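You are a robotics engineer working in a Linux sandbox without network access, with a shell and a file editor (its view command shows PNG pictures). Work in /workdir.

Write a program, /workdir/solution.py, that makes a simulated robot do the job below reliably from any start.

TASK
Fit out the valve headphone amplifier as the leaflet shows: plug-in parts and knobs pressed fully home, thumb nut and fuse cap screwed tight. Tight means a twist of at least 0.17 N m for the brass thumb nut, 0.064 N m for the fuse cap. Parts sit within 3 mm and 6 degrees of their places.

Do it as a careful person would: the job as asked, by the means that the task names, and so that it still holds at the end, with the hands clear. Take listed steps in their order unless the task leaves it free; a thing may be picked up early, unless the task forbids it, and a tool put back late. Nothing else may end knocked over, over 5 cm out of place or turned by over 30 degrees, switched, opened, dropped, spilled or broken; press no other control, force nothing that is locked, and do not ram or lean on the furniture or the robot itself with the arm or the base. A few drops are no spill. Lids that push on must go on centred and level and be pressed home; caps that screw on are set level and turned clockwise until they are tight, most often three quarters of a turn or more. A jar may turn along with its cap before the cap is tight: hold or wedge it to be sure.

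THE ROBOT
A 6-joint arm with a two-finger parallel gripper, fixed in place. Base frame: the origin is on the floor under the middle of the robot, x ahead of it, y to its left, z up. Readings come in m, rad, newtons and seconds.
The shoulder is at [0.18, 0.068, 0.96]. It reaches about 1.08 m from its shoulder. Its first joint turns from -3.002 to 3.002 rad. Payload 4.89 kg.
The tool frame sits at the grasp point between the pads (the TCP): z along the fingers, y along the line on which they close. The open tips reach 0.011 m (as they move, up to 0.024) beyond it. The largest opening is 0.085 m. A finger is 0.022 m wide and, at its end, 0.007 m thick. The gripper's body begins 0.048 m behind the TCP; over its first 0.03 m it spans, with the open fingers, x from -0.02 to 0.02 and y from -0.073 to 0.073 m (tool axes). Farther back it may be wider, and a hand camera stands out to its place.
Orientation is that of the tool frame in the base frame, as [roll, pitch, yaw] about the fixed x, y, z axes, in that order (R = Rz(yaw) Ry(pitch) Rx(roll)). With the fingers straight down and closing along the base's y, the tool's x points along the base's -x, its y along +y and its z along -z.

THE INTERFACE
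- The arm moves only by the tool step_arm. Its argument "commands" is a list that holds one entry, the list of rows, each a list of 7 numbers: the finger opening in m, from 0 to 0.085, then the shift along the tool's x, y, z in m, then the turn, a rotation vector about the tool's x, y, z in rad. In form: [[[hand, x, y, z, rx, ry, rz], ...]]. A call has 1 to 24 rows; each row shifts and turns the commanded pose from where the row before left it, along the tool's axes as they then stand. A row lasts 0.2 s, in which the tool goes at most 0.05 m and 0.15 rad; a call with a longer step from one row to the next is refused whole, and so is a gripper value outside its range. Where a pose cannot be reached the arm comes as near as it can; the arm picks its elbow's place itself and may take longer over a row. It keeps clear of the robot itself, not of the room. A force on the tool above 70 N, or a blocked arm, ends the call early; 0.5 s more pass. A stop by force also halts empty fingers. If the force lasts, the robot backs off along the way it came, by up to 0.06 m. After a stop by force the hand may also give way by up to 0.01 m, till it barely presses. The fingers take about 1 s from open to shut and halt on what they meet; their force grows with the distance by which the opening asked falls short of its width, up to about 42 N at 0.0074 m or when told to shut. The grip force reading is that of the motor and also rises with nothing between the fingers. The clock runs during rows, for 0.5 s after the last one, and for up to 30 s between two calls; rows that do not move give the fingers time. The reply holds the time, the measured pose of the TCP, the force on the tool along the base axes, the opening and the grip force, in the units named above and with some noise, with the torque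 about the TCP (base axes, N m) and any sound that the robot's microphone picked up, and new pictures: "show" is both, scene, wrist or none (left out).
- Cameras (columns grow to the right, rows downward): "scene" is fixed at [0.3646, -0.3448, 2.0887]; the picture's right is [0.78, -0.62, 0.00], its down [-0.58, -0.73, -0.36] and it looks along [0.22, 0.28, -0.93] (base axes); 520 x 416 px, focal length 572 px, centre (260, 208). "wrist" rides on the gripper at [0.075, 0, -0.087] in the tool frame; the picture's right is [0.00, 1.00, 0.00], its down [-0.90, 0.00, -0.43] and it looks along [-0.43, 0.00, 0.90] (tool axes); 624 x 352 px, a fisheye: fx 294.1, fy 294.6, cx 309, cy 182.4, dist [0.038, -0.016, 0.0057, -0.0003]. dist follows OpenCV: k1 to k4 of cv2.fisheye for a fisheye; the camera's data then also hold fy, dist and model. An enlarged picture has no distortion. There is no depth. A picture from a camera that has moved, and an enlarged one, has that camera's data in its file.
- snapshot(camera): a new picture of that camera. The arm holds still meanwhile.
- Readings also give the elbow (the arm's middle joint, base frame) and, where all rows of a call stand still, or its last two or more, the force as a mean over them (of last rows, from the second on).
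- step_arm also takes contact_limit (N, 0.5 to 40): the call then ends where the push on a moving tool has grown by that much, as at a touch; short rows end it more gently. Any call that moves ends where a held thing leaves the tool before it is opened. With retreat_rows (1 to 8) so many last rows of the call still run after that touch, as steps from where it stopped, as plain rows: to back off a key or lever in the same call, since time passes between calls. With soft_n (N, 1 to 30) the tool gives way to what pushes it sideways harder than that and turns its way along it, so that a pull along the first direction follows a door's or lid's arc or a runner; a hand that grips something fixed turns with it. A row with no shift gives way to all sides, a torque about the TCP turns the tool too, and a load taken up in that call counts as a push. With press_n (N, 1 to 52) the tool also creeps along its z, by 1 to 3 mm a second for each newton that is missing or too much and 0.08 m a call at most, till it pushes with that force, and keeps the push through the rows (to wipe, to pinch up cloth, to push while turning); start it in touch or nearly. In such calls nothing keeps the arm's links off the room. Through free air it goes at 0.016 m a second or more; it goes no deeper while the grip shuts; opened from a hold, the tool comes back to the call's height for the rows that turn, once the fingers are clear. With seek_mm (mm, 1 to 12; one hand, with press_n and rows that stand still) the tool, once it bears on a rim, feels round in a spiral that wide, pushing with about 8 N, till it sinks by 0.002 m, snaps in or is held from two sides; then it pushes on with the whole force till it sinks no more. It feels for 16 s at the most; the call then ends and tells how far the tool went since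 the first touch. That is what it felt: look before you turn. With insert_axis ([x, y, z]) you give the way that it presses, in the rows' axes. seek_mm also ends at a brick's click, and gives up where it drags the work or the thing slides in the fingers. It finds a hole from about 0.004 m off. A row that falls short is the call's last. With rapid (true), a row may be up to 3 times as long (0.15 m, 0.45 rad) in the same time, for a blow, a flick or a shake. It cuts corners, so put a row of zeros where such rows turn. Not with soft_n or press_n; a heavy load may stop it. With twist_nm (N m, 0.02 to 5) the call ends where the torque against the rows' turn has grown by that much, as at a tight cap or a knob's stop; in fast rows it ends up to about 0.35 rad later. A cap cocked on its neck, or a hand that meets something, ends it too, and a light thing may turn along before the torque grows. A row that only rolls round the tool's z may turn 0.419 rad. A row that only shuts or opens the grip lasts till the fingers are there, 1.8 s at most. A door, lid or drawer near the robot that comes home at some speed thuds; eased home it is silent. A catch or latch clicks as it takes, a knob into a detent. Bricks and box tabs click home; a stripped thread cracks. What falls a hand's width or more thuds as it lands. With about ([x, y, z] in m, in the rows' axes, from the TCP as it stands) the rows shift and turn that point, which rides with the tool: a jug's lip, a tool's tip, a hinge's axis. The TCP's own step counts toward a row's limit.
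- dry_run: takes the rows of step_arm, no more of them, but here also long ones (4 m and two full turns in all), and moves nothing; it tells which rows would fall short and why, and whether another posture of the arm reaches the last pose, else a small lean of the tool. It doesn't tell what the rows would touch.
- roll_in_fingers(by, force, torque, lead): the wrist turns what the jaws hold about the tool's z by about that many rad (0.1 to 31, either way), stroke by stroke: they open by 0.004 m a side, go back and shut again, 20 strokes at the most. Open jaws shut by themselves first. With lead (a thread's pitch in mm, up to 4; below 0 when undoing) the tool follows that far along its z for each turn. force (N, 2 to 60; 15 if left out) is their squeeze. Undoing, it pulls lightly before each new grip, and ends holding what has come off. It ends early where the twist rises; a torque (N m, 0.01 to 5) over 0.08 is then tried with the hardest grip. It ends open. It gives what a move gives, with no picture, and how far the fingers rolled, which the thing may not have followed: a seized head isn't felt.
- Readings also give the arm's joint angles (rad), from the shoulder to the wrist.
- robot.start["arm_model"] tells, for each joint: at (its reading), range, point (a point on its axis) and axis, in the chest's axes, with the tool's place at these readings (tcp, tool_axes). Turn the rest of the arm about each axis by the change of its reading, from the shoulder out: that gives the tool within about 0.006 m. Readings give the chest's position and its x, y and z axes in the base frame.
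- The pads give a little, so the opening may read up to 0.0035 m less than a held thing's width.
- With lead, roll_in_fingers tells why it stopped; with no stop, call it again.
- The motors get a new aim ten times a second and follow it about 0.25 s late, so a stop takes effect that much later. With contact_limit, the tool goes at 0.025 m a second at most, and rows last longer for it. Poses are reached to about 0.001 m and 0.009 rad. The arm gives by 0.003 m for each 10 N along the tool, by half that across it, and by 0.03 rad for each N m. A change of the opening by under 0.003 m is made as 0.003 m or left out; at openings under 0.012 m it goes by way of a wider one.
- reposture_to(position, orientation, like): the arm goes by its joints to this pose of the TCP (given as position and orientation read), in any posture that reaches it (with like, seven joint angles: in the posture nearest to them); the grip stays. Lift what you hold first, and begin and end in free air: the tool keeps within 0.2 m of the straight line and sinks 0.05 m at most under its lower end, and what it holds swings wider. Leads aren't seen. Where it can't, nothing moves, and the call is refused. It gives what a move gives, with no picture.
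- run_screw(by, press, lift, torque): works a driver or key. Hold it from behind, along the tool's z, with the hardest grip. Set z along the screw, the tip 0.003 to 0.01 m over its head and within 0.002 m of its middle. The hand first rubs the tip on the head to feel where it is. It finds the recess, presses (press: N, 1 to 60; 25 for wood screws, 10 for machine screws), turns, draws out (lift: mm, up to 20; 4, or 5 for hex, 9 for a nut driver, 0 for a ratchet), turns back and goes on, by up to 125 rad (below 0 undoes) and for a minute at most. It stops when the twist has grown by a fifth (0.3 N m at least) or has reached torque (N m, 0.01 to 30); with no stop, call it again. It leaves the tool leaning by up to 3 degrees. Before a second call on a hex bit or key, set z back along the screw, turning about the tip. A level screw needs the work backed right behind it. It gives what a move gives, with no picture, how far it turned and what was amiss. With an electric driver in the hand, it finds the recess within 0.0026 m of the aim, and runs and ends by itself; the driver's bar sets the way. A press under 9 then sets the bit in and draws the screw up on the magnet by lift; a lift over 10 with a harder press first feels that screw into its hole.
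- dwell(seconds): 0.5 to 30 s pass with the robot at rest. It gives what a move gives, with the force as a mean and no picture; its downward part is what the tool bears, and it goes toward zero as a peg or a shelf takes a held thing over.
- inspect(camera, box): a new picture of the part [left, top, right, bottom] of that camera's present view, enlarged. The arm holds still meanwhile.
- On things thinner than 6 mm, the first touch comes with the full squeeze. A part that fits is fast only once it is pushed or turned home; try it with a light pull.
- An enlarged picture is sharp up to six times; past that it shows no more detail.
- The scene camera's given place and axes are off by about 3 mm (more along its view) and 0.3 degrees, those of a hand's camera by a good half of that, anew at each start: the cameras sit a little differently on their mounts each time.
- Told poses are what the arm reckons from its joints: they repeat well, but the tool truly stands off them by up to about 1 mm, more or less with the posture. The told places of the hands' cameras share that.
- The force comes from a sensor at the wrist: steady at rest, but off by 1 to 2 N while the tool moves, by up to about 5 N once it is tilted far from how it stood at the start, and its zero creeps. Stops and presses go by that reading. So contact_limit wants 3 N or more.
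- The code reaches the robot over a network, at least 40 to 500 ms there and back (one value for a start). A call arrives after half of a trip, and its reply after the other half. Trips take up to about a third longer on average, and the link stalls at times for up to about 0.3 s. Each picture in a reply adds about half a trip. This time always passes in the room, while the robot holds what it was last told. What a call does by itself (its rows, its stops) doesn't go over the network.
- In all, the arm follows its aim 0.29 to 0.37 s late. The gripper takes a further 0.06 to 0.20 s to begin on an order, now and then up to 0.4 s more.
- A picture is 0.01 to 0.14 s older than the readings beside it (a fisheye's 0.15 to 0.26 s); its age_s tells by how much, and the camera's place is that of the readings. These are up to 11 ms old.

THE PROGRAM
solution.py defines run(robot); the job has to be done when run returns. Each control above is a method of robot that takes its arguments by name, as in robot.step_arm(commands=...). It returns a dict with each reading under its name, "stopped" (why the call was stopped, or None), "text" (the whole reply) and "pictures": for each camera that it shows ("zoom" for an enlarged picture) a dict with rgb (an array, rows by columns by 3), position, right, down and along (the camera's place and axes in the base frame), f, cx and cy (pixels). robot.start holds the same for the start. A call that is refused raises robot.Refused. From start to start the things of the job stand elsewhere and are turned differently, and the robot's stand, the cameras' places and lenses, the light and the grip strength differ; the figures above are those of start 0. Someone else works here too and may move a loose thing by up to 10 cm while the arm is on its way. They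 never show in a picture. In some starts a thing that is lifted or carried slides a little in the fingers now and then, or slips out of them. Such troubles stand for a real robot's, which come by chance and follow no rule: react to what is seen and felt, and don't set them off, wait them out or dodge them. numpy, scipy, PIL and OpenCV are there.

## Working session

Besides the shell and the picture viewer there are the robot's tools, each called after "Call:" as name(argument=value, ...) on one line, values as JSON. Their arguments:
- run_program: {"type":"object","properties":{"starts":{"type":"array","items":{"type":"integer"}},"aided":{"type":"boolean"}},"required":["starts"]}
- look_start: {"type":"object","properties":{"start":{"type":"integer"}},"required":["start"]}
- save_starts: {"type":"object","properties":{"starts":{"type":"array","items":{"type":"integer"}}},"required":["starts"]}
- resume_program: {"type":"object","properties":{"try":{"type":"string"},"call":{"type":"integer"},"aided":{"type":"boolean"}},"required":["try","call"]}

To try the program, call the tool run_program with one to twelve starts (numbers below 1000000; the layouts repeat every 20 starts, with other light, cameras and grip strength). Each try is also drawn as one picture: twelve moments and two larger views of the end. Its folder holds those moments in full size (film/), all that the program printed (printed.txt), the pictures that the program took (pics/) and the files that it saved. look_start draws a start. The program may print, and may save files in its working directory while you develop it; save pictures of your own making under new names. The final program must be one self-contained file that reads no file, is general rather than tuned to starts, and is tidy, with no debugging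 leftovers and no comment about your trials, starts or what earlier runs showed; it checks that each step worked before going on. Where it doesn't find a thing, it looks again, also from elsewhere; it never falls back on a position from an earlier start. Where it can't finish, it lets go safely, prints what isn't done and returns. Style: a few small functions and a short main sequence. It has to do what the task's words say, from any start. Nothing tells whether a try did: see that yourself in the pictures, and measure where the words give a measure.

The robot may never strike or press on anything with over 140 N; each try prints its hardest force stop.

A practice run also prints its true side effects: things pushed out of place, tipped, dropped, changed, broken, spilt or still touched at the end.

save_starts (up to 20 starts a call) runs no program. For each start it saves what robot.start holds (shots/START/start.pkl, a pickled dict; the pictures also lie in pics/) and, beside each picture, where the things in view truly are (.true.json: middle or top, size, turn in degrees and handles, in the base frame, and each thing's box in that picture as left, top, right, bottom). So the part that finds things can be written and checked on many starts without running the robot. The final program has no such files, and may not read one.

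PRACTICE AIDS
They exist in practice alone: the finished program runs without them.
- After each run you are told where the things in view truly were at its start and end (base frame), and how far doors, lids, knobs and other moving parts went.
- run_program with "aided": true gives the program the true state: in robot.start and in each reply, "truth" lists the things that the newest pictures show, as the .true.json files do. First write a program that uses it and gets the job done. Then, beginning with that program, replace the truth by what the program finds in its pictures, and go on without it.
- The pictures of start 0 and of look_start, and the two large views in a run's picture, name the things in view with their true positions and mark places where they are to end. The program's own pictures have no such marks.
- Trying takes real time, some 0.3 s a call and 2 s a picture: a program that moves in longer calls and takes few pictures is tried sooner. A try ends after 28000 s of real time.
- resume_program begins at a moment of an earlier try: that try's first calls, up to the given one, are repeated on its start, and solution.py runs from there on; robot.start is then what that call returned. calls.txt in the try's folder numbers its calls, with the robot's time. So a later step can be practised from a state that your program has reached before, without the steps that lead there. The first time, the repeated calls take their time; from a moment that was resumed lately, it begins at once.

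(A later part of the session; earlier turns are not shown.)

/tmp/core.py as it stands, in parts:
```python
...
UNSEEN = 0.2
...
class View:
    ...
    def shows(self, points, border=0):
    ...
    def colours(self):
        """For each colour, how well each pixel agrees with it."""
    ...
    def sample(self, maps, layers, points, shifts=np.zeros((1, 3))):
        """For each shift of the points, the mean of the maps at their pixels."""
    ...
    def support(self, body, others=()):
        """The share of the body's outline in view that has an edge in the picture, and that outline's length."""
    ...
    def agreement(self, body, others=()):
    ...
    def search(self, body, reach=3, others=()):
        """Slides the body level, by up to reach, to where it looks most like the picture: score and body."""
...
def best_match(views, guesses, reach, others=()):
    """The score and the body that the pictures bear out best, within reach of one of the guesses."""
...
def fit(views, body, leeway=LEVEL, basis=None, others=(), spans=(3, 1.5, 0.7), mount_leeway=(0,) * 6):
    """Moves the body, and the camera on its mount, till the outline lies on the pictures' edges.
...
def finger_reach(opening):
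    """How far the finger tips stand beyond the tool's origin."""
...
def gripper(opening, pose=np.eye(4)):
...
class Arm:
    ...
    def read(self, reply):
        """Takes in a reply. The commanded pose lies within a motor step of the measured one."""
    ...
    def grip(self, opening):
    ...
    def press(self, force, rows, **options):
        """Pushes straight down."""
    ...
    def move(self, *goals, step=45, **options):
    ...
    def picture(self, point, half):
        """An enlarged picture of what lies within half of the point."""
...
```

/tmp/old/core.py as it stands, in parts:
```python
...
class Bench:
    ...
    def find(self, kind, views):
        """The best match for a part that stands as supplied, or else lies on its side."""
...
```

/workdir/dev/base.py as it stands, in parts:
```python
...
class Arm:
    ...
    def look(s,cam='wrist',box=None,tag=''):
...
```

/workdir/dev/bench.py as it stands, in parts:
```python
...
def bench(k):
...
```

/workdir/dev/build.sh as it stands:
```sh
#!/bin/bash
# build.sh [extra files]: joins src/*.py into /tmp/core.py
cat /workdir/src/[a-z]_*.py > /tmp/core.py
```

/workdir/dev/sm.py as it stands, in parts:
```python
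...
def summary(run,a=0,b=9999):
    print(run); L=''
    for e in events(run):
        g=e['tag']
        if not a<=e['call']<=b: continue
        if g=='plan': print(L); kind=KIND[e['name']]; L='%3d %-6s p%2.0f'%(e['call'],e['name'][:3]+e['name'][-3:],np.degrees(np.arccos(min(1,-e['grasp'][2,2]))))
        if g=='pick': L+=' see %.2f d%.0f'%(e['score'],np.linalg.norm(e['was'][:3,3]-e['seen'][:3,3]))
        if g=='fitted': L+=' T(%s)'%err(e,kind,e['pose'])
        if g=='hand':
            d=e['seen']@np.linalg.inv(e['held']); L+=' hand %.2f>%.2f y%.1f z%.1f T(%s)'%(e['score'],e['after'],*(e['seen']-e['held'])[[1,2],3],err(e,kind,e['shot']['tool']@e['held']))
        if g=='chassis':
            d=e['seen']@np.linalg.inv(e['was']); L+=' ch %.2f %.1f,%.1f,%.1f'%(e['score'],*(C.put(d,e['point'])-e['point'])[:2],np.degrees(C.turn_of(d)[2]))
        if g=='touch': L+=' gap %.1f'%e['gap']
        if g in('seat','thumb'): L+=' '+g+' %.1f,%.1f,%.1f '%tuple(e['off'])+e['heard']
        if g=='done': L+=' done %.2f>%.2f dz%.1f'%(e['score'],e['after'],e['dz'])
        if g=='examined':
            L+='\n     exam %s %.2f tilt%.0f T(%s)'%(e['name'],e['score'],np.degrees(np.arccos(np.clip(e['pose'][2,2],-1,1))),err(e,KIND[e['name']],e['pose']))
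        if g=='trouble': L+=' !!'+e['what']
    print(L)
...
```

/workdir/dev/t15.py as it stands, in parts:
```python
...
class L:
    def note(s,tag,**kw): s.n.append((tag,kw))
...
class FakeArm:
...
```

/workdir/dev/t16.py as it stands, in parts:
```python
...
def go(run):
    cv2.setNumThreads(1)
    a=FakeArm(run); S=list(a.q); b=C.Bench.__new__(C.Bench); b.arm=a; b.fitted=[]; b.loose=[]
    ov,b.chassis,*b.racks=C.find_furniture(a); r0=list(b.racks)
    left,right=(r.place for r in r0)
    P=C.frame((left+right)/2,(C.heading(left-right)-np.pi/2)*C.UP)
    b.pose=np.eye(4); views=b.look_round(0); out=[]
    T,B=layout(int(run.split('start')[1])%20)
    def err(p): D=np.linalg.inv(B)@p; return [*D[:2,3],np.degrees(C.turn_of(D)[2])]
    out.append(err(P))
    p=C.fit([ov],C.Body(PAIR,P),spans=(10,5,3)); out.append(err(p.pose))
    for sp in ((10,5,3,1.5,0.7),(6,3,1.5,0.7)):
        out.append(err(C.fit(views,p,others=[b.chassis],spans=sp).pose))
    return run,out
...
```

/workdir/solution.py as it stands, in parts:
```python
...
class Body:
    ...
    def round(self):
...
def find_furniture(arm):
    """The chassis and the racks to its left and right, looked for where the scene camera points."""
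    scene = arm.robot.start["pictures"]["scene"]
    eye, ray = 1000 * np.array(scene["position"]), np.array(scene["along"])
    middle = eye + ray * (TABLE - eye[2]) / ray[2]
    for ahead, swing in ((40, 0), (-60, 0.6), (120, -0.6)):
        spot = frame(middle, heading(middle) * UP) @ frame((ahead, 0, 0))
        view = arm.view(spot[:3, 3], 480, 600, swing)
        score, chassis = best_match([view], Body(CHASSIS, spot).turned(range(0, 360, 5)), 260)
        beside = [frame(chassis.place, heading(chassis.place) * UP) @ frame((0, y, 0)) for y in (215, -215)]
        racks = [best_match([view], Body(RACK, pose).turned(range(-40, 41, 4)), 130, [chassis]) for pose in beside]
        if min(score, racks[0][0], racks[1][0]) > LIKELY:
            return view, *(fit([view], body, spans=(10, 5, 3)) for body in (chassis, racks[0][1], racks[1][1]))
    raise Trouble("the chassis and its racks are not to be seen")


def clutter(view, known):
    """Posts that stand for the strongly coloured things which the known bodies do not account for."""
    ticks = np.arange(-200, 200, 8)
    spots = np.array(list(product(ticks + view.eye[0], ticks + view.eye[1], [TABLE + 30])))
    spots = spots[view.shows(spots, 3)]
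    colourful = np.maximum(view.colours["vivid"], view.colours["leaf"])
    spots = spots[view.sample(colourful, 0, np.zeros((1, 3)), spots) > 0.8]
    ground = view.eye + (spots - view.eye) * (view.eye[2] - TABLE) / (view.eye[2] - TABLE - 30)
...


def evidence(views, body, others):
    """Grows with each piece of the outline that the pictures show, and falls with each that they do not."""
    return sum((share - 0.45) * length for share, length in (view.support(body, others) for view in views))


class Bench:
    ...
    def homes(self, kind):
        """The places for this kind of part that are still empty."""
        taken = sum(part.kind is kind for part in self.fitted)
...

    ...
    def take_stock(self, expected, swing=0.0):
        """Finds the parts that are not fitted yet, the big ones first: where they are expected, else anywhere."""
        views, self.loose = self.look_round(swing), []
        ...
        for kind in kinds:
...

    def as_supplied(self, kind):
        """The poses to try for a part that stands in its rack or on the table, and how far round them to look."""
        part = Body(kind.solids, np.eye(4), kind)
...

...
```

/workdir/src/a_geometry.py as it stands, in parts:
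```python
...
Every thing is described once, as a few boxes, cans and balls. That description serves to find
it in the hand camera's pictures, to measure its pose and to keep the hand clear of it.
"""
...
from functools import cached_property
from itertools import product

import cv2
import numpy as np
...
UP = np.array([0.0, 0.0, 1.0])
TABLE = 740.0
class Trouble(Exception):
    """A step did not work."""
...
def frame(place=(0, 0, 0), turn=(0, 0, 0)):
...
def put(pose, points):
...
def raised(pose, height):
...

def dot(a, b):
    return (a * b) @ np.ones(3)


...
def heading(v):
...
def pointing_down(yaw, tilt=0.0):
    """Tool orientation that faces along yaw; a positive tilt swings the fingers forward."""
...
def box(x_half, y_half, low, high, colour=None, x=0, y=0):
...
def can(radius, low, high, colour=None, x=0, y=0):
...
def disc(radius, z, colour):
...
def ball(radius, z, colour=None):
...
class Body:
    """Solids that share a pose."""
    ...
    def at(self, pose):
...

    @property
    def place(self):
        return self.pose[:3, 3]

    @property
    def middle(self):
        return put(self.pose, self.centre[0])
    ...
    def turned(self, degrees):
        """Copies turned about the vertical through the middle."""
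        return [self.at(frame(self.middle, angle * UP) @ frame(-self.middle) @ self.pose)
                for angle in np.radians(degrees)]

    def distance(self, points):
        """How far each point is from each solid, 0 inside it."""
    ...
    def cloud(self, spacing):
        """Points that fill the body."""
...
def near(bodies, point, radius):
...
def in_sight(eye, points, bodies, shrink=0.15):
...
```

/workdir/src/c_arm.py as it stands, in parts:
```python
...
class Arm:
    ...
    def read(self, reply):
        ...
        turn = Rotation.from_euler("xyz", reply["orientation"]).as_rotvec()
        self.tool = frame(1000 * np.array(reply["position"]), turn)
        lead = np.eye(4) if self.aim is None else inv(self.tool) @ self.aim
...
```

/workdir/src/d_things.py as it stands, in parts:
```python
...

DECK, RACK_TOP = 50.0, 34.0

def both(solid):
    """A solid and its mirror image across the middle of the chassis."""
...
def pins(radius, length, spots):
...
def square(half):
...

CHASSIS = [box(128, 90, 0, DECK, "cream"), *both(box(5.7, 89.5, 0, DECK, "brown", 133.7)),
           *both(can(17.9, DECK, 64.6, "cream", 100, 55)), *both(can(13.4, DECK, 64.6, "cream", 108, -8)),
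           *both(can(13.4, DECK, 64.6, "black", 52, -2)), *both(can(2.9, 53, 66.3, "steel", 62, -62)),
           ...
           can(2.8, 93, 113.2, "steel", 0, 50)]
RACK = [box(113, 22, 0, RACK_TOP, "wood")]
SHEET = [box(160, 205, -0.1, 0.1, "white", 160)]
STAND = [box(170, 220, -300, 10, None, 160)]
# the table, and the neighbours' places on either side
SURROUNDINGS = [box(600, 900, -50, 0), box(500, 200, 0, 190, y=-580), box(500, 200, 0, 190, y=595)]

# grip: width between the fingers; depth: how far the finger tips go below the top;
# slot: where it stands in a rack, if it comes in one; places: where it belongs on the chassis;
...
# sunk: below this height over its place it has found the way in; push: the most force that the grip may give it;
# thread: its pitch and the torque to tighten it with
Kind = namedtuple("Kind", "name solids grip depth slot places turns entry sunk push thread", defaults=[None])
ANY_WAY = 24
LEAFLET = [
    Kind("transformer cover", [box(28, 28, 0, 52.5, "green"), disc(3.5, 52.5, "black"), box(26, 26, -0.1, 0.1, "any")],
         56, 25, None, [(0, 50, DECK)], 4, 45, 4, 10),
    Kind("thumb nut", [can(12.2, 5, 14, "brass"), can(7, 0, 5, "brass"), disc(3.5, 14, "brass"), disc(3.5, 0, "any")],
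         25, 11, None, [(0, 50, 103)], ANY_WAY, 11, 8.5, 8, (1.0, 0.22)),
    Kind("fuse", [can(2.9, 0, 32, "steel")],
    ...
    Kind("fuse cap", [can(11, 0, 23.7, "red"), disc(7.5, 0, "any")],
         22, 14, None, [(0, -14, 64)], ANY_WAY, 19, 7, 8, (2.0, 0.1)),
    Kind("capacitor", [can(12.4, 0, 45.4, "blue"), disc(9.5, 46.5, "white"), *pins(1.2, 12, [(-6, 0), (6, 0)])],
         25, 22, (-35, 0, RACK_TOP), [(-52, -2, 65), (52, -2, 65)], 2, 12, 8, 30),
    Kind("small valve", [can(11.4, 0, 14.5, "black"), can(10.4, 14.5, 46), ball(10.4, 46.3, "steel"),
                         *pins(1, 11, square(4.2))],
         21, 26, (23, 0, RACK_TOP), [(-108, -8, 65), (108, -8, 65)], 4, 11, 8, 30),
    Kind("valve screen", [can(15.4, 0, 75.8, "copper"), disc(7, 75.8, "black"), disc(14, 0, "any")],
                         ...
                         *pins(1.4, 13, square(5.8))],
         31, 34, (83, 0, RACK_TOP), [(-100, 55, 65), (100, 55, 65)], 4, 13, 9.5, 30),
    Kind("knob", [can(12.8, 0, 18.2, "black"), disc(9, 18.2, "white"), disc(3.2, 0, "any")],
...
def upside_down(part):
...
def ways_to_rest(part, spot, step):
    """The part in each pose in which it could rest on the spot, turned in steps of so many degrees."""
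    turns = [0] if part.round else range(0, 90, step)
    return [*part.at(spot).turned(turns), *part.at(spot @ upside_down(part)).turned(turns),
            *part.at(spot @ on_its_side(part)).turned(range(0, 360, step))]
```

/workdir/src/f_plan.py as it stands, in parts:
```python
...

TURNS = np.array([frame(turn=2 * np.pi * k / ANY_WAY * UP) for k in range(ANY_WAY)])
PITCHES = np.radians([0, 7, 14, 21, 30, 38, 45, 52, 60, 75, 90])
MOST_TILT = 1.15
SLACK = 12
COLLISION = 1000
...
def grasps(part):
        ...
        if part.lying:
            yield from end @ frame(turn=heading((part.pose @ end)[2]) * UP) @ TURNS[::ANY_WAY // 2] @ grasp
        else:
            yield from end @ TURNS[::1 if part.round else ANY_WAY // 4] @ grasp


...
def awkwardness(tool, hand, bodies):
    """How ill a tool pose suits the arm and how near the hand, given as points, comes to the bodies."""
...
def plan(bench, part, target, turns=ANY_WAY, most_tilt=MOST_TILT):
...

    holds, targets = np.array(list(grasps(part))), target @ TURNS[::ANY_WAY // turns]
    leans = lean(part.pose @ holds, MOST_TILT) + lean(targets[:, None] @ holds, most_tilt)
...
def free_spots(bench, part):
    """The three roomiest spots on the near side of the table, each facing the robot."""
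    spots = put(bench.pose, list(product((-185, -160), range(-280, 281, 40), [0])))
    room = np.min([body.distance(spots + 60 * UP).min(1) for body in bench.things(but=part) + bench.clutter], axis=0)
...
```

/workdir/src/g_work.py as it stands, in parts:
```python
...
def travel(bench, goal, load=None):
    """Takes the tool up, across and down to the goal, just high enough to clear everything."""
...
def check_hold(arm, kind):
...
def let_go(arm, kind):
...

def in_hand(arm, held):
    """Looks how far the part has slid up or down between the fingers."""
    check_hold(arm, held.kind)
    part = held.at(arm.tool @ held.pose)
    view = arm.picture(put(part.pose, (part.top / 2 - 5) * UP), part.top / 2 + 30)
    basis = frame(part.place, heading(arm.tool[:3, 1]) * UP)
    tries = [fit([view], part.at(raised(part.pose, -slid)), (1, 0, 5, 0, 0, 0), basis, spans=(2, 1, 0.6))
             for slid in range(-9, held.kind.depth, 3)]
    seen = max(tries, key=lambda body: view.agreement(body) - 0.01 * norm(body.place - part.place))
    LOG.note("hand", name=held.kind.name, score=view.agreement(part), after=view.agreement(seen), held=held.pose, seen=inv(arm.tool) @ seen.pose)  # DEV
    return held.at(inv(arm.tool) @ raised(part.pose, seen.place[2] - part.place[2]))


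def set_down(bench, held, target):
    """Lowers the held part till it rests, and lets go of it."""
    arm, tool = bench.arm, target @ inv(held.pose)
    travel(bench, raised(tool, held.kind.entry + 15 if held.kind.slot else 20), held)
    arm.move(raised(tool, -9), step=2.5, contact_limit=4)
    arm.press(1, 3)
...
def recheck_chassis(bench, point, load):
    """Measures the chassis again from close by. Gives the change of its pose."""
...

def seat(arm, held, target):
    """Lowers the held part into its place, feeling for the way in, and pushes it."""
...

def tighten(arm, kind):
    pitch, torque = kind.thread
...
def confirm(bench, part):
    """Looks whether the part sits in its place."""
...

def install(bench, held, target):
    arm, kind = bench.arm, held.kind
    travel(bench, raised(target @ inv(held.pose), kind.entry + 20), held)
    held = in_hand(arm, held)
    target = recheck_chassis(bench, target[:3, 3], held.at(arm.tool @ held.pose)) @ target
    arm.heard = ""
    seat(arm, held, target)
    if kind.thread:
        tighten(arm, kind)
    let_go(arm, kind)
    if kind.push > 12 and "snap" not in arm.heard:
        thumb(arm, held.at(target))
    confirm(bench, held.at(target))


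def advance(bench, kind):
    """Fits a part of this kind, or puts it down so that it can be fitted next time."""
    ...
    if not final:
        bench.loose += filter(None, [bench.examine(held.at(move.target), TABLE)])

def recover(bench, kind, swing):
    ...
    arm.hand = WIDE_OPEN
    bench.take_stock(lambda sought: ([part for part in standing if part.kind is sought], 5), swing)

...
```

```bash
cd /workdir; rm -rf dev/src_v2; cp -r src dev/src_v2; python3 - <<'E'
import re
def sub(f,a,b,n=1):
    s=open(f).read(); assert s.count(a)>=1,(f,a); open(f,'w').write(s.replace(a,b) if n==0 else s.replace(a,b,n))
f='src/a_geometry.py'
sub(f,'''    @property
    def upright(self):''','''    @property
    def bottom(self):
        return (self.centre - self.half)[:, 2].min()

    @property
    def upright(self):''')
f='src/d_things.py'
sub(f,'DECK, RACK_TOP = 50.0, 34.0','DECK, RACK_TOP, RACK_SIDES = 50.0, 34.0, (215, -215)')
sub(f,'''CHASSIS = [box(128, 90, 0, DECK, "cream"), *both(box(5.7, 89.5, 0, DECK, "brown", 133.7)),
           *both(''','''CASE = [box(128, 90, 0, DECK, "cream"), *both(box(5.7, 89.5, 0, DECK, "brown", 133.7))]
CHASSIS = [*CASE, *both(''')
sub(f,'''RACK = [box(113, 22, 0, RACK_TOP, "wood")]
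''','''RACK = [box(113, 22, 0, RACK_TOP, "wood")]
RACKS = [box(113, 22, 0, RACK_TOP, "wood", y=side) for side in RACK_SIDES]
''')
sub(f,'''# thread: its pitch and the torque to tighten it with
Kind = namedtuple("Kind", "name solids grip depth slot places turns entry sunk push thread", defaults=[None])
ANY_WAY = 24
''','''# faces: the directions, in degrees, from which it can be gripped; thread: its pitch and the torque to tighten it with
Kind = namedtuple("Kind", "name solids grip depth slot places turns entry sunk push faces thread",
                  defaults=[range(0, 360, 15), None])
ANY_WAY = 24
''')
sub(f,'4, 45, 4, 10),','4, 45, 4, 10, faces=range(0, 360, 90)),')
sub(f,'8.5, 8, (1.0, 0.22)),','8.5, 8, thread=(1.0, 0.22)),')
sub(f,'7, 8, (2.0, 0.1)),','7, 8, thread=(2.0, 0.1)),')
sub(f,'2, 12, 8, 30),','2, 12, 8.5, 30),')
sub(f,'4, 11, 8, 30),','4, 11, 7.2, 30, faces=range(15, 360, 30)),')
sub(f,'4, 13, 9.5, 30),','4, 13, 8.5, 30, faces=range(15, 360, 30)),')
sub(f,'''    return [*part.at(spot).turned(turns), *part.at(spot @ upside_down(part)).turned(turns),
''','''    return [*part.at(raised(spot, -part.bottom)).turned(turns), *part.at(spot @ upside_down(part)).turned(turns),
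''')
f='src/f_plan.py'
sub(f,'''TURNS = np.array([frame(turn=2 * np.pi * k / ANY_WAY * UP) for k in range(ANY_WAY)])
''','')
sub(f,'''            yield from end @ frame(turn=heading((part.pose @ end)[2]) * UP) @ TURNS[::ANY_WAY // 2] @ grasp
        else:
            yield from end @ TURNS[::1 if part.round else ANY_WAY // 4] @ grasp
''','''            yield from end @ frame(turn=heading((part.pose @ end)[2]) * UP) @ spins((0, 180)) @ grasp
        else:
            yield from end @ spins(kind.faces) @ grasp
''')
sub(f,'target @ TURNS[::ANY_WAY // turns]','target @ spins(range(0, 360, 360 // turns))')
sub('src/a_geometry.py','''def dot(a, b):''','''def spins(degrees):
    return np.array([frame(turn=angle * UP) for angle in np.radians(degrees)])


def dot(a, b):''')
sub('src/a_geometry.py','''        return [self.at(frame(self.middle, angle * UP) @ frame(-self.middle) @ self.pose)
                for angle in np.radians(degrees)]''','''        return [self.at(pose) for pose in frame(self.middle) @ spins(degrees) @ frame(-self.middle) @ self.pose]''')
E
cat > src/e_bench.py <<'E'


# ---------------------------------------------------------------- the bench

LIKELY = 0.38
SURVEY = [(-110, 240), (120, 240), (120, 0), (120, -240), (-110, -240), (-110, 0)]
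TILES = list(product(range(-200, 201, 100), range(-300, 301, 100), [0]))


def find_furniture(arm):
    """The chassis and the pair of racks beside it, looked for where the scene camera points."""
    scene = arm.robot.start["pictures"]["scene"]
    eye, ray = 1000 * np.array(scene["position"]), np.array(scene["along"])
    middle = eye + ray * (TABLE - eye[2]) / ray[2]
    for ahead, swing in ((40, 0), (-60, 0.6), (120, -0.6)):
        spot = frame(middle, heading(middle) * UP) @ frame((ahead, 0, 0))
        view = arm.view(spot[:3, 3], 480, 600, swing)
        score, chassis = best_match([view], Body(CHASSIS, spot).turned(range(0, 360, 5)), 260)
        beside = [frame(chassis.place, heading(chassis.place) * UP) @ frame((0, y, 0)) for y in RACK_SIDES]
        racks = [best_match([view], Body(RACK, pose).turned(range(-40, 41, 4)), 130, [chassis]) for pose in beside]
        if min(score, racks[0][0], racks[1][0]) > LIKELY:
            left, right = (rack.place for _, rack in racks)
            pair = Body(RACKS, frame((left + right) / 2, (heading(left - right) - np.pi / 2) * UP))
            return view, *(fit([view], body, spans=(10, 5, 3)) for body in (chassis, pair))
    raise Trouble("the chassis and its racks are not to be seen")


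def clutter(view, known):
    """Posts that stand for the strongly coloured things which the known bodies do not account for."""
    ticks = np.arange(-200, 200, 8)
    spots = np.array(list(product(ticks + view.eye[0], ticks + view.eye[1], [TABLE + 30])))
    spots = spots[view.shows(spots, 3)]
    colourful = np.maximum(view.colours["vivid"], view.colours["leaf"])
    spots = spots[view.sample(colourful, 0, np.zeros((1, 3)), spots) > 0.8]
    ground = view.eye + (spots - view.eye) * (view.eye[2] - TABLE) / (view.eye[2] - TABLE - 30)
    spots = spots[in_sight(view.eye, ground, [view.hand, *known], shrink=-8)]
    return [Body([can(5, -30, 30)], frame(spot)) for spot in spots]


def evidence(views, body, others):
    """Grows with each piece of the outline that the pictures show, and falls with each that they do not."""
    return sum((share - 0.45) * length for share, length in (view.support(body, others) for view in views))


class Bench:
    """What stands where. The racks' frame lies between them, with x away from the robot."""

    def __init__(self, arm):
        self.arm, self.fitted, self.loose = arm, [], []
        overview, self.chassis, self.racks = find_furniture(arm)
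        sheet = overview.search(Body(SHEET, self.racks.pose @ frame((150, 0, 5), (0, -np.pi / 3, 0))), 110)[1]
        self.surroundings = [Body(STAND, sheet.pose), Body(SURROUNDINGS, self.racks.pose)]
        self.take_stock(self.look_round(mount_leeway=(2, 2, 3, 0.004, 0.004, 0.004)), self.as_supplied)

    def things(self, but=None):
        return [body for body in (self.chassis, self.racks, *self.fitted, *self.loose) if body is not but]

    def obstacles(self, but=None):
        return self.things(but) + self.surroundings + self.clutter

    def homes(self, kind):
        """The places for this kind of part that are still empty."""
        taken = sum(part.kind is kind for part in self.fitted)
        return [self.chassis.pose @ frame(place) for place in kind.places[taken:]]

    def slots(self, kind):
        return [self.racks.pose @ frame((0, y, 0)) @ frame(kind.slot, np.pi / 2 * UP) for y in RACK_SIDES if kind.slot]

    def missing(self, kind):
        return len(self.homes(kind)) > sum(part.kind is kind for part in self.loose)

    def move_chassis(self, pose):
        change = pose @ inv(self.chassis.pose)
        for body in (self.chassis, *self.fitted):
            body.pose = change @ body.pose
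        return change

    def look_round(self, swing=0.0, **calibration):
        """Pictures of the whole bench. They also tell the furniture's poses and, if asked, how the camera sits."""
        arm, spans = self.arm, (6, 3, 1.5, 1, 0.7)
        views = [arm.view(put(self.racks.pose, (x, y, 0)), 170, 380, swing) for x, y in SURVEY]
        close = [arm.view(self.chassis.place + 55 * UP, 165, 245, side) for side in (-1.5, 1.5)]
        self.move_chassis(best_match(close, Body(CASE, self.chassis.pose).turned(range(-30, 31, 3)), 110)[1].pose)
        self.move_chassis(fit(views + close, self.chassis, others=self.fitted, spans=spans, **calibration).pose)
        self.racks = fit(views, self.racks, others=[self.chassis], spans=spans)
        arm.mount = views[0].mount
        LOG.note("furniture", chassis=self.chassis.pose, racks=self.racks.pose, mount=arm.mount)  # DEV
        return views

    def take_stock(self, views, expected):
        """Finds the parts that are not fitted yet, the big ones first: where they are expected, else anywhere."""
        kinds = [kind for kind in sorted(LEAFLET, key=lambda kind: -kind.grip) for _ in kind.places]
        self.loose = []
        for kind in filter(self.missing, kinds):
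            score, part = best_match(views, *expected(kind), self.things())
            LOG.note("found", name=kind.name, score=score, pose=part and part.pose)  # DEV
            self.loose += [part] if score > 0.45 else []
        for kind in filter(self.missing, kinds):
            self.loose += filter(None, [self.hunt(kind, views)])
        known = self.things() + self.surroundings[:1]
        self.clutter = [post for view in views for post in clutter(view, known)
                        if self.surroundings[1].distance(post.place[None]).min() > 0]

    def as_supplied(self, kind):
        """The poses to try for a part that stands in its rack or on the table, and how far round them to look."""
        part = Body(kind.solids, np.eye(4), kind)
        if kind.slot:
            return [part.at(slot) for slot in self.slots(kind)], 5
        turns = [0] if part.round else range(0, 90, 10)
        return [guess for tile in TILES for guess in part.at(self.racks.pose @ frame(tile)).turned(turns)], 72

    def leads(self, kind, views):
        """Where a part may be, in any pose: each lead's score, the part there and the level on which it rests."""
        part, others = Body(kind.solids, np.eye(4), kind), self.things()
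        spots = [self.racks.pose @ frame(spot) for spot in TILES + list(product((-80, 0, 80), RACK_SIDES, [RACK_TOP]))]
        spots += [self.chassis.pose @ frame(spot) for spot in product((-90, 0, 90), (-45, 45), [DECK])]
        for spot in spots:
            yield *best_match(views, ways_to_rest(part, spot, 30), 72, others + self.surroundings), spot[2, 3]
        for seat in self.homes(kind) + self.slots(kind):
            if not near([body for body in others if body.kind is kind], part.at(seat).middle, 1):
                heights = np.linspace(0, kind.entry, kind.entry // 4 + 1)
                yield *best_match(views, [part.at(raised(seat, height)) for height in heights], 4, others), None

    def hunt(self, kind, views):
        """Examines the likeliest leads to a part. None if it is at none of them."""
        tried, finds = [], [(0.35, None)]
        for score, guess, level in sorted(self.leads(kind, views), key=lambda lead: -lead[0]):
            if score > UNSEEN and len(tried) < 6 and not near(tried, guess.middle, 5) and finds[-1][0] < 0.55:
                tried.append(guess)
                finds.append(self.examine(guess, level))
        return max(finds, key=lambda find: find[0])[1]

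    def examine(self, guess, level):
        """Measures a part from three sides: score and part. With a level, it may rest on that in any way."""
        views = [self.arm.view(guess.middle, guess.top / 2 + 45, 360, swing, 0.1) for swing in (-1.5, 0, 1.5)]
        others = near(self.things(), guess.middle, 150)
        if level:
            ways = ways_to_rest(guess, frame((*guess.middle[:2], level)), 15)
            matches = sorted((best_match(views, [way], 15) for way in ways), key=lambda match: -match[0])
            fits = [fit(views, way, (20, 20, 3, 0.05, 0.05, 0.3), frame(way.middle), others) for _, way in matches[:8]]
            rolls = spins(range(0, 360 // guess.kind.turns, 3) if guess.kind.keyed else [0])
            part = max((body.at(body.pose @ roll) for body in fits for roll in rolls),
                       key=lambda body: evidence(views, body, others))
        else:
            part = fit(views, guess, (20, 20, 3, 0, 0, 0), others=others)
        score = np.mean([view.search(part, 0.1, others)[0] for view in views])
        LOG.note("examined", name=guess.kind.name, score=score, pose=part.pose, guess=guess.pose, level=level, mount=self.arm.mount)  # DEV
        return score, part
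E
sed -n 38,82p src/d_things.py
```

```text
# faces: the directions, in degrees, from which it can be gripped; thread: its pitch and the torque to tighten it with
Kind = namedtuple("Kind", "name solids grip depth slot places turns entry sunk push faces thread",
                  defaults=[range(0, 360, 15), None])
ANY_WAY = 24
LEAFLET = [
    Kind("transformer cover", [box(28, 28, 0, 52.5, "green"), disc(3.5, 52.5, "black"), box(26, 26, -0.1, 0.1, "any")],
         56, 25, None, [(0, 50, DECK)], 4, 45, 4, 10, faces=range(0, 360, 90)),
    Kind("thumb nut", [can(12.2, 5, 14, "brass"), can(7, 0, 5, "brass"), disc(3.5, 14, "brass"), disc(3.5, 0, "any")],
         25, 11, None, [(0, 50, 103)], ANY_WAY, 11, 8.5, 8, thread=(1.0, 0.22)),
    Kind("fuse", [can(2.9, 0, 32, "steel")],
         6.3, 8, (-92, 0, 22), [(0, -14, 51)], ANY_WAY, 21, 5, 8),
    Kind("fuse cap", [can(11, 0, 23.7, "red"), disc(7.5, 0, "any")],
         22, 14, None, [(0, -14, 64)], ANY_WAY, 19, 7, 8, thread=(2.0, 0.1)),
    Kind("capacitor", [can(12.4, 0, 45.4, "blue"), disc(9.5, 46.5, "white"), *pins(1.2, 12, [(-6, 0), (6, 0)])],
         25, 22, (-35, 0, RACK_TOP), [(-52, -2, 65), (52, -2, 65)], 2, 12, 8.5, 30),
    Kind("small valve", [can(11.4, 0, 14.5, "black"), can(10.4, 14.5, 46), ball(10.4, 46.3, "steel"),
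                         *pins(1, 11, square(4.2))],
         21, 26, (23, 0, RACK_TOP), [(-108, -8, 65), (108, -8, 65)], 4, 11, 7.2, 30, faces=range(15, 360, 30)),
    Kind("valve screen", [can(15.4, 0, 75.8, "copper"), disc(7, 75.8, "black"), disc(14, 0, "any")],
         31.4, 22, None, [(-108, -8, DECK), (108, -8, DECK)], ANY_WAY, 72, 5, 10),
    Kind("large valve", [can(16.3, 0, 25, "brown"), can(15.5, 25, 80), ball(15.5, 80, "steel"),
                         *pins(1.4, 13, square(5.8))],
         31, 34, (83, 0, RACK_TOP), [(-100, 55, 65), (100, 55, 65)], 4, 13, 8.5, 30, faces=range(15, 360, 30)),
    Kind("knob", [can(12.8, 0, 18.2, "black"), disc(9, 18.2, "white"), disc(3.2, 0, "any")],
         26, 14, None, [(-62, -62, 54), (62, -62, 54)], ANY_WAY, 13, 6, 14),
    Kind("jack adapter", [can(5.9, 0, 22.3, "vivid"), disc(5.9, 22.3, "any"), disc(1.7, 22.4, "any"),
                          can(3.2, -30, 0, "vivid")],
         12, 16, (-92, 0, RACK_TOP), [(0, -64, 82)], ANY_WAY, 31, 20, 38),
]


def upside_down(part):
    return frame(part.top * UP, (np.pi, 0, 0))


def on_its_side(part):
    return frame(part.half[0, 0] * UP, (0, np.pi / 2, 0)) @ frame(-part.centre[0])


def ways_to_rest(part, spot, step):
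    """The part in each pose in which it could rest on the spot, turned in steps of so many degrees."""
    turns = [0] if part.round else range(0, 90, step)
    return [*part.at(raised(spot, -part.bottom)).turned(turns), *part.at(spot @ upside_down(part)).turned(turns),
            *part.at(spot @ on_its_side(part)).turned(range(0, 360, step))]
```

```bash
cd /workdir; python3 - <<'E'
def sub(f,a,b,n=1):
    s=open(f).read(); assert s.count(a)>=1,(f,a); open(f,'w').write(s.replace(a,b) if n==0 else s.replace(a,b,n))
f='src/d_things.py'; s=open(f).read()
a=s.index('# grip: width between'); b=s.index('def upside_down')
s=s[:a]+'''ANY_WAY = 24


class Kind(NamedTuple):
    name: str
    solids: list
    places: list                        # where it belongs on the chassis
    grip: float                         # its width between the fingers
    depth: float                        # how far the finger tips go below its top
    entry: float                        # how far above its place it first meets the chassis
    sunk: float                         # below this height it has found the way in
    snap: float = 0                     # the push, in N, that the grip gives it if it has to snap home
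    thread: tuple = None                # pitch and torque, if it screws on
    slot: tuple = None                  # where it stands in its rack, if it comes in one
    turns: int = ANY_WAY                # how many ways round it fits
    faces: range = range(0, 360, 15)    # the directions, in degrees, from which it can be gripped

    @property
    def keyed(self):
        return self.snap and self.turns < ANY_WAY


LEAFLET = [
    Kind("transformer cover", [box(28, 28, 0, 52.5, "green"), disc(3.5, 52.5, "black"), box(26, 26, -0.1, 0.1, "any")],
         [(0, 50, DECK)], grip=56, depth=25, entry=45, sunk=4, turns=4, faces=range(0, 360, 90)),
    Kind("thumb nut", [can(12.2, 5, 14, "brass"), can(7, 0, 5, "brass"), disc(3.5, 14, "brass"), disc(3.5, 0, "any")],
         [(0, 50, 103)], grip=25, depth=11, entry=11, sunk=8.5, thread=(1.0, 0.22)),
    Kind("fuse", [can(2.9, 0, 32, "steel")],
         [(0, -14, 51)], grip=6.3, depth=8, entry=21, sunk=5, slot=(-92, 0, 22)),
    Kind("fuse cap", [can(11, 0, 23.7, "red"), disc(7.5, 0, "any")],
         [(0, -14, 64)], grip=22, depth=14, entry=19, sunk=7, thread=(2.0, 0.1)),
    Kind("capacitor", [can(12.4, 0, 45.4, "blue"), disc(9.5, 46.5, "white"), *pins(1.2, 12, [(-6, 0), (6, 0)])],
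         [(-52, -2, 65), (52, -2, 65)], grip=25, depth=22, entry=12, sunk=8.5, snap=30,
         slot=(-35, 0, RACK_TOP), turns=2),
    Kind("small valve",
         [can(11.4, 0, 14.5, "black"), can(10.4, 14.5, 46), ball(10.4, 46.3, "steel"), *pins(1, 11, square(4.2))],
         [(-108, -8, 65), (108, -8, 65)], grip=21, depth=26, entry=11, sunk=7.2, snap=30,
         slot=(23, 0, RACK_TOP), turns=4, faces=range(15, 360, 30)),
    Kind("valve screen", [can(15.4, 0, 75.8, "copper"), disc(7, 75.8, "black"), disc(14, 0, "any")],
         [(-108, -8, DECK), (108, -8, DECK)], grip=31.4, depth=22, entry=72, sunk=5),
    Kind("large valve",
         [can(16.3, 0, 25, "brown"), can(15.5, 25, 80), ball(15.5, 80, "steel"), *pins(1.4, 13, square(5.8))],
         [(-100, 55, 65), (100, 55, 65)], grip=31, depth=34, entry=13, sunk=8.5, snap=30,
         slot=(83, 0, RACK_TOP), turns=4, faces=range(15, 360, 30)),
    Kind("knob", [can(12.8, 0, 18.2, "black"), disc(9, 18.2, "white"), disc(3.2, 0, "any")],
         [(-62, -62, 54), (62, -62, 54)], grip=26, depth=14, entry=13, sunk=6, snap=14),
    Kind("jack adapter",
         [can(5.9, 0, 22.3, "vivid"), disc(5.9, 22.3, "any"), disc(1.7, 22.4, "any"), can(3.2, -30, 0, "vivid")],
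         [(0, -64, 82)], grip=12, depth=16, entry=31, sunk=20, snap=38, slot=(-92, 0, RACK_TOP)),
]


'''+s[b:]
s=s.replace('''SURROUNDINGS = [box(600, 900, -50, 0), box(500, 200, 0, 190, y=-580), box(500, 200, 0, 190, y=595)]

ANY''','''SURROUNDINGS = [box(600, 900, -50, 0), box(500, 200, 0, 190, y=-580), box(500, 200, 0, 190, y=595)]
ANY''')
open(f,'w').write(s)
sub('src/a_geometry.py','from itertools import product\n','from itertools import product\nfrom typing import NamedTuple\n')
sub('src/f_plan.py','put(bench.pose,','put(bench.racks.pose,')
f='src/g_work.py'; s=open(f).read()
a=s.index('def in_hand'); b=s.index('def set_down')
s=s[:a]+'''def in_hand(arm, held):
    """Looks how far the part has slid between the fingers, straight down or along them."""
    check_hold(arm, held.kind)
    part, tries = held.at(arm.tool @ held.pose), []
    view = arm.picture(put(part.pose, (part.top / 2 - 5) * UP), part.top / 2 + 30)
    for basis in (pointing_down(heading(arm.tool[:3, 1]) - np.pi / 2), arm.tool):
        for slide in range(-9, held.kind.depth, 3):
            way = basis[:3, 2]
            seen = fit([view], part.at(frame(slide * way) @ part.pose), (0, 1, 5, 0, 0, 0), basis, spans=(2, 1, 0.6))
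            tries.append((view.agreement(seen), way * (way @ (seen.place - part.place))))
    score, slid = max(tries, key=lambda entry: entry[0] - 0.01 * norm(entry[1]))
    LOG.note("hand", name=held.kind.name, score=view.agreement(part), after=score, held=held.pose, seen=inv(arm.tool) @ frame(slid) @ part.pose)  # DEV
    if score < 0.55:
        raise Trouble("it sits askew in the fingers")
    return held.at(inv(arm.tool) @ frame(slid) @ part.pose)


'''+s[b:]
a=s.index('def seat'); b=s.index('def tighten')
s=s[:a]+'''def push_in(arm, kind, home, **feeling):
    """Lowers the held part and pushes it towards the tool pose home. False if it does not find the way in."""
    def gap():
        return arm.place[2] - home[2, 3]

    arm.heard = ""
    arm.move(raised(home, kind.entry + 4))
    arm.move(raised(home, -2), step=2.5, contact_limit=4)
    LOG.note("touch", gap=gap())  # DEV
    if gap() > kind.sunk:
        arm.press(12 if kind.snap else 8, 8, **feeling)
        LOG.note("touch", gap=gap() + 100 * len(feeling))  # DEV
    check_hold(arm, kind)
    if kind.snap and gap() < kind.sunk:
        arm.press(kind.snap, 10)
    found = "snap" in arm.heard or gap() < (4 if kind.snap else kind.sunk)
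    arm.press(2, 5)
    LOG.note("seat", name=kind.name, off=arm.place - home[:3, 3], heard=arm.heard)  # DEV
    return found


def seat(bench, held, target):
    """Gets the held part into its place, trying it a little turned and feeling round if need be. Gives it as seated."""
    arm, kind = bench.arm, held.kind
    twists = sorted(range(-44, 45, 4), key=abs) if kind.keyed else [0]
    hand = gripper(kind.grip + SLACK).cloud(10)
    for twist, feeling in [*product(spins(twists), [{}]), *[(np.eye(4), {"seek_mm": 4})] * 2]:
        if awkwardness(target @ twist @ inv(held.pose), hand, bench.things()) < COLLISION:
            arm.move(raised(target @ twist @ inv(held.pose), kind.entry + 20))
            held = in_hand(arm, held)
            target = recheck_chassis(bench, target[:3, 3], held.at(arm.tool @ held.pose)) @ target
            home = target @ twist @ inv(held.pose)
            if push_in(arm, kind, home, **feeling):
                return held.at(target)
            arm.move(raised(arm.aim, home[2, 3] + kind.entry + 20 - arm.place[2]), step=8)
    raise Trouble("it does not go in")


def thumb(arm, part):
    """Presses on the part's top with the shut finger tips."""
    top = arm.aim.copy()
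    tips = put(top, [(x, 0, finger_reach(0)) for x in (0, -11, 11)])
    lowest = tips[:, 2].min()
    top[:3, 3] += put(part.pose, part.top * UP) - (*tips[tips[:, 2] < lowest + 6].mean(0)[:2], lowest)
    arm.grip(0)
    arm.move(raised(top, part.kind.entry + 3))
    if arm.move(raised(top, -6), step=2.5, contact_limit=4):
        raise Trouble("it is not in its place")
    arm.press(36, 15)
    proud = arm.place[2] - top[2, 3]
    arm.press(2, 5)
    LOG.note("thumb", off=arm.place - top[:3, 3], heard=arm.heard)  # DEV
    arm.move(raised(top, 35), step=20)
    arm.grip(part.kind.grip + SLACK)
    if proud > 1.5 and "snap" not in arm.heard:
        raise Trouble("it does not go home")


'''+s[b:]
a=s.index('def install'); b=s.index('def advance')
s=s[:a]+'''def install(bench, held, target):
    arm, kind = bench.arm, held.kind
    travel(bench, raised(target @ inv(held.pose), kind.entry + 20), held)
    part = seat(bench, held, target)
    if kind.thread:
        tighten(arm, kind)
    let_go(arm, kind)
    if kind.snap and "snap" not in arm.heard:
        thumb(arm, part)
    confirm(bench, part)


'''+s[b:]
s=s.replace('''        bench.loose += filter(None, [bench.examine(held.at(move.target), TABLE)])''','''        bench.loose.append(bench.examine(held.at(move.target), TABLE)[1])''')
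s=s.replace('''    bench.take_stock(lambda sought: ([part for part in standing if part.kind is sought], 5), swing)''','''    bench.take_stock(bench.look_round(swing), lambda sought: ([part for part in standing if part.kind is sought], 5))''')
open(f,'w').write(s)
E
dev/mk.sh; grep -n "\.push\|bench\.pose\|self\.pose @\|TURNS" src/[d-g]*.py
```

```text
1132 solution.py
```

```bash
cd /workdir; cat > dev/inj_twist.py <<'E'
_rng = np.random.default_rng()
_next_move = next_move
def next_move(bench, kind):
    move, final = _next_move(bench, kind)
    if final and kind.keyed and _rng.random() < 0.5:
        a = _rng.uniform(-14, 14) if _rng.random() < 0.7 else _rng.uniform(-28, 28)
        LOG.note("inject", what="twist %.1f" % a)
        spin = spins([a])[0]
        move.part.pose = move.part.pose @ spin
        if kind.name == "capacitor": move = move._replace(grasp=inv(spin) @ move.grasp) if False else move
    return move, final
E
cat > dev/inj_twist.py <<'E'
_rng = np.random.default_rng()
_seat = seat
def seat(bench, held, target):
    if held.kind.keyed and _rng.random() < 0.5:
        a = _rng.uniform(-12, 12) if _rng.random() < 0.7 else _rng.uniform(-25, 25)
        LOG.note("inject", what="twist %.1f" % a)
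        held = held.at(held.pose @ spins([a])[0])
    return _seat(bench, held, target)
E
cat > dev/mk.sh <<'E'
#!/bin/bash
cd /workdir; dev/build.sh; cat src/[a-z]_*.py dev/logger.py "$@" > solution.py; python3 -c "import ast;ast.parse(open('solution.py').read())"; wc -l solution.py
E
dev/mk.sh dev/inj_twist.py; python3 -m pyflakes solution.py 2>&1 | head
python3 - <<'E'
s=open('/workdir/dev/sm.py').read()
s=s.replace("        if g=='trouble'","        if g=='inject': L+=' <<'+e['what']+'>>'\n        if g=='trouble'")
s=s.replace("""        if g=='hand':
            d=""","""        if g=='hand' and ' hand ' in L.split('\\n')[-1]: L+=' | %.2f z%.1f'%(e['after'],(e['seen']-e['held'])[2,3])
        elif g=='hand':
            d=""")
s=s.replace("        if g=='chassis':","        if g=='chassis' and ' ch ' not in L.split('\\n')[-1]:")
s=s.replace("        if g in('seat','thumb')","        if g=='seat' and e['off'][2]>7: pass\n        elif g in('seat','thumb')")
s=s.replace("L+=' gap %.1f'","L+=' g%.1f'")
open('/workdir/dev/sm.py','w').write(s)
E
cd dev; cat > t20.py <<'E'
from t15 import *
import time
run='015_start51'
a=FakeArm(run); t=time.time()
C.Bench.hunt=lambda s,k,v: print(k.name,[(round(float(x[0]),2),x[1].middle.round(),x[2]) for x in sorted(s.leads(k,v),key=lambda x:-x[0])[:4]])
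b=C.Bench(a); print(time.time()-t,[(n[1]['name'],round(float(n[1]['score']),2)) for n in C.LOG.n if n[0]=='found'])
for k in C.LEAFLET:
    m,f=C.next_move(b,k); print(k.name,round(m.cost),f,round(np.degrees(C.heading(m.grasp[:3,1]))),end='; ')
E
python3 t20.py
```

```text
1140 solution.py
python3.13: No module named pyflakes
capacitor [(0.47, array([ 674., -475.,  786.]), np.float64(774.0)), (0.45, array([ 390., -718.,  786.]), np.float64(774.0)), (0.44, array([ 617., -352.,  786.]), np.float64(774.0)), (0.43, array([ 616., -352.,  786.]), np.float64(774.0))]
capacitor [(0.47, array([ 674., -475.,  786.]), np.float64(774.0)), (0.45, array([ 390., -718.,  786.]), np.float64(774.0)), (0.44, array([ 617., -352.,  786.]), np.float64(774.0)), (0.43, array([ 616., -352.,  786.]), np.float64(774.0))]
80.77433848381042 [('transformer cover', 0.85), ('valve screen', 0.87), ('valve screen', 0.8), ('large valve', 0.73), ('large valve', 0.72), ('knob', 0.87), ('knob', 0.85), ('thumb nut', 0.86), ('capacitor', 0.84), ('capacitor', 0.03), ('fuse cap', 0.84), ('small valve', 0.8), ('small valve', 0.8), ('jack adapter', 0.89), ('fuse', 0.6)]
transformer cover 5 True 90; thumb nut 29 True 90; fuse 22 True 0; fuse cap 43 True 15; capacitor 0 True -30; small valve 0 True -15; valve screen 0 True 60; large valve 0 True -15; knob 24 True 15; jack adapter 19 True -15; 
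```

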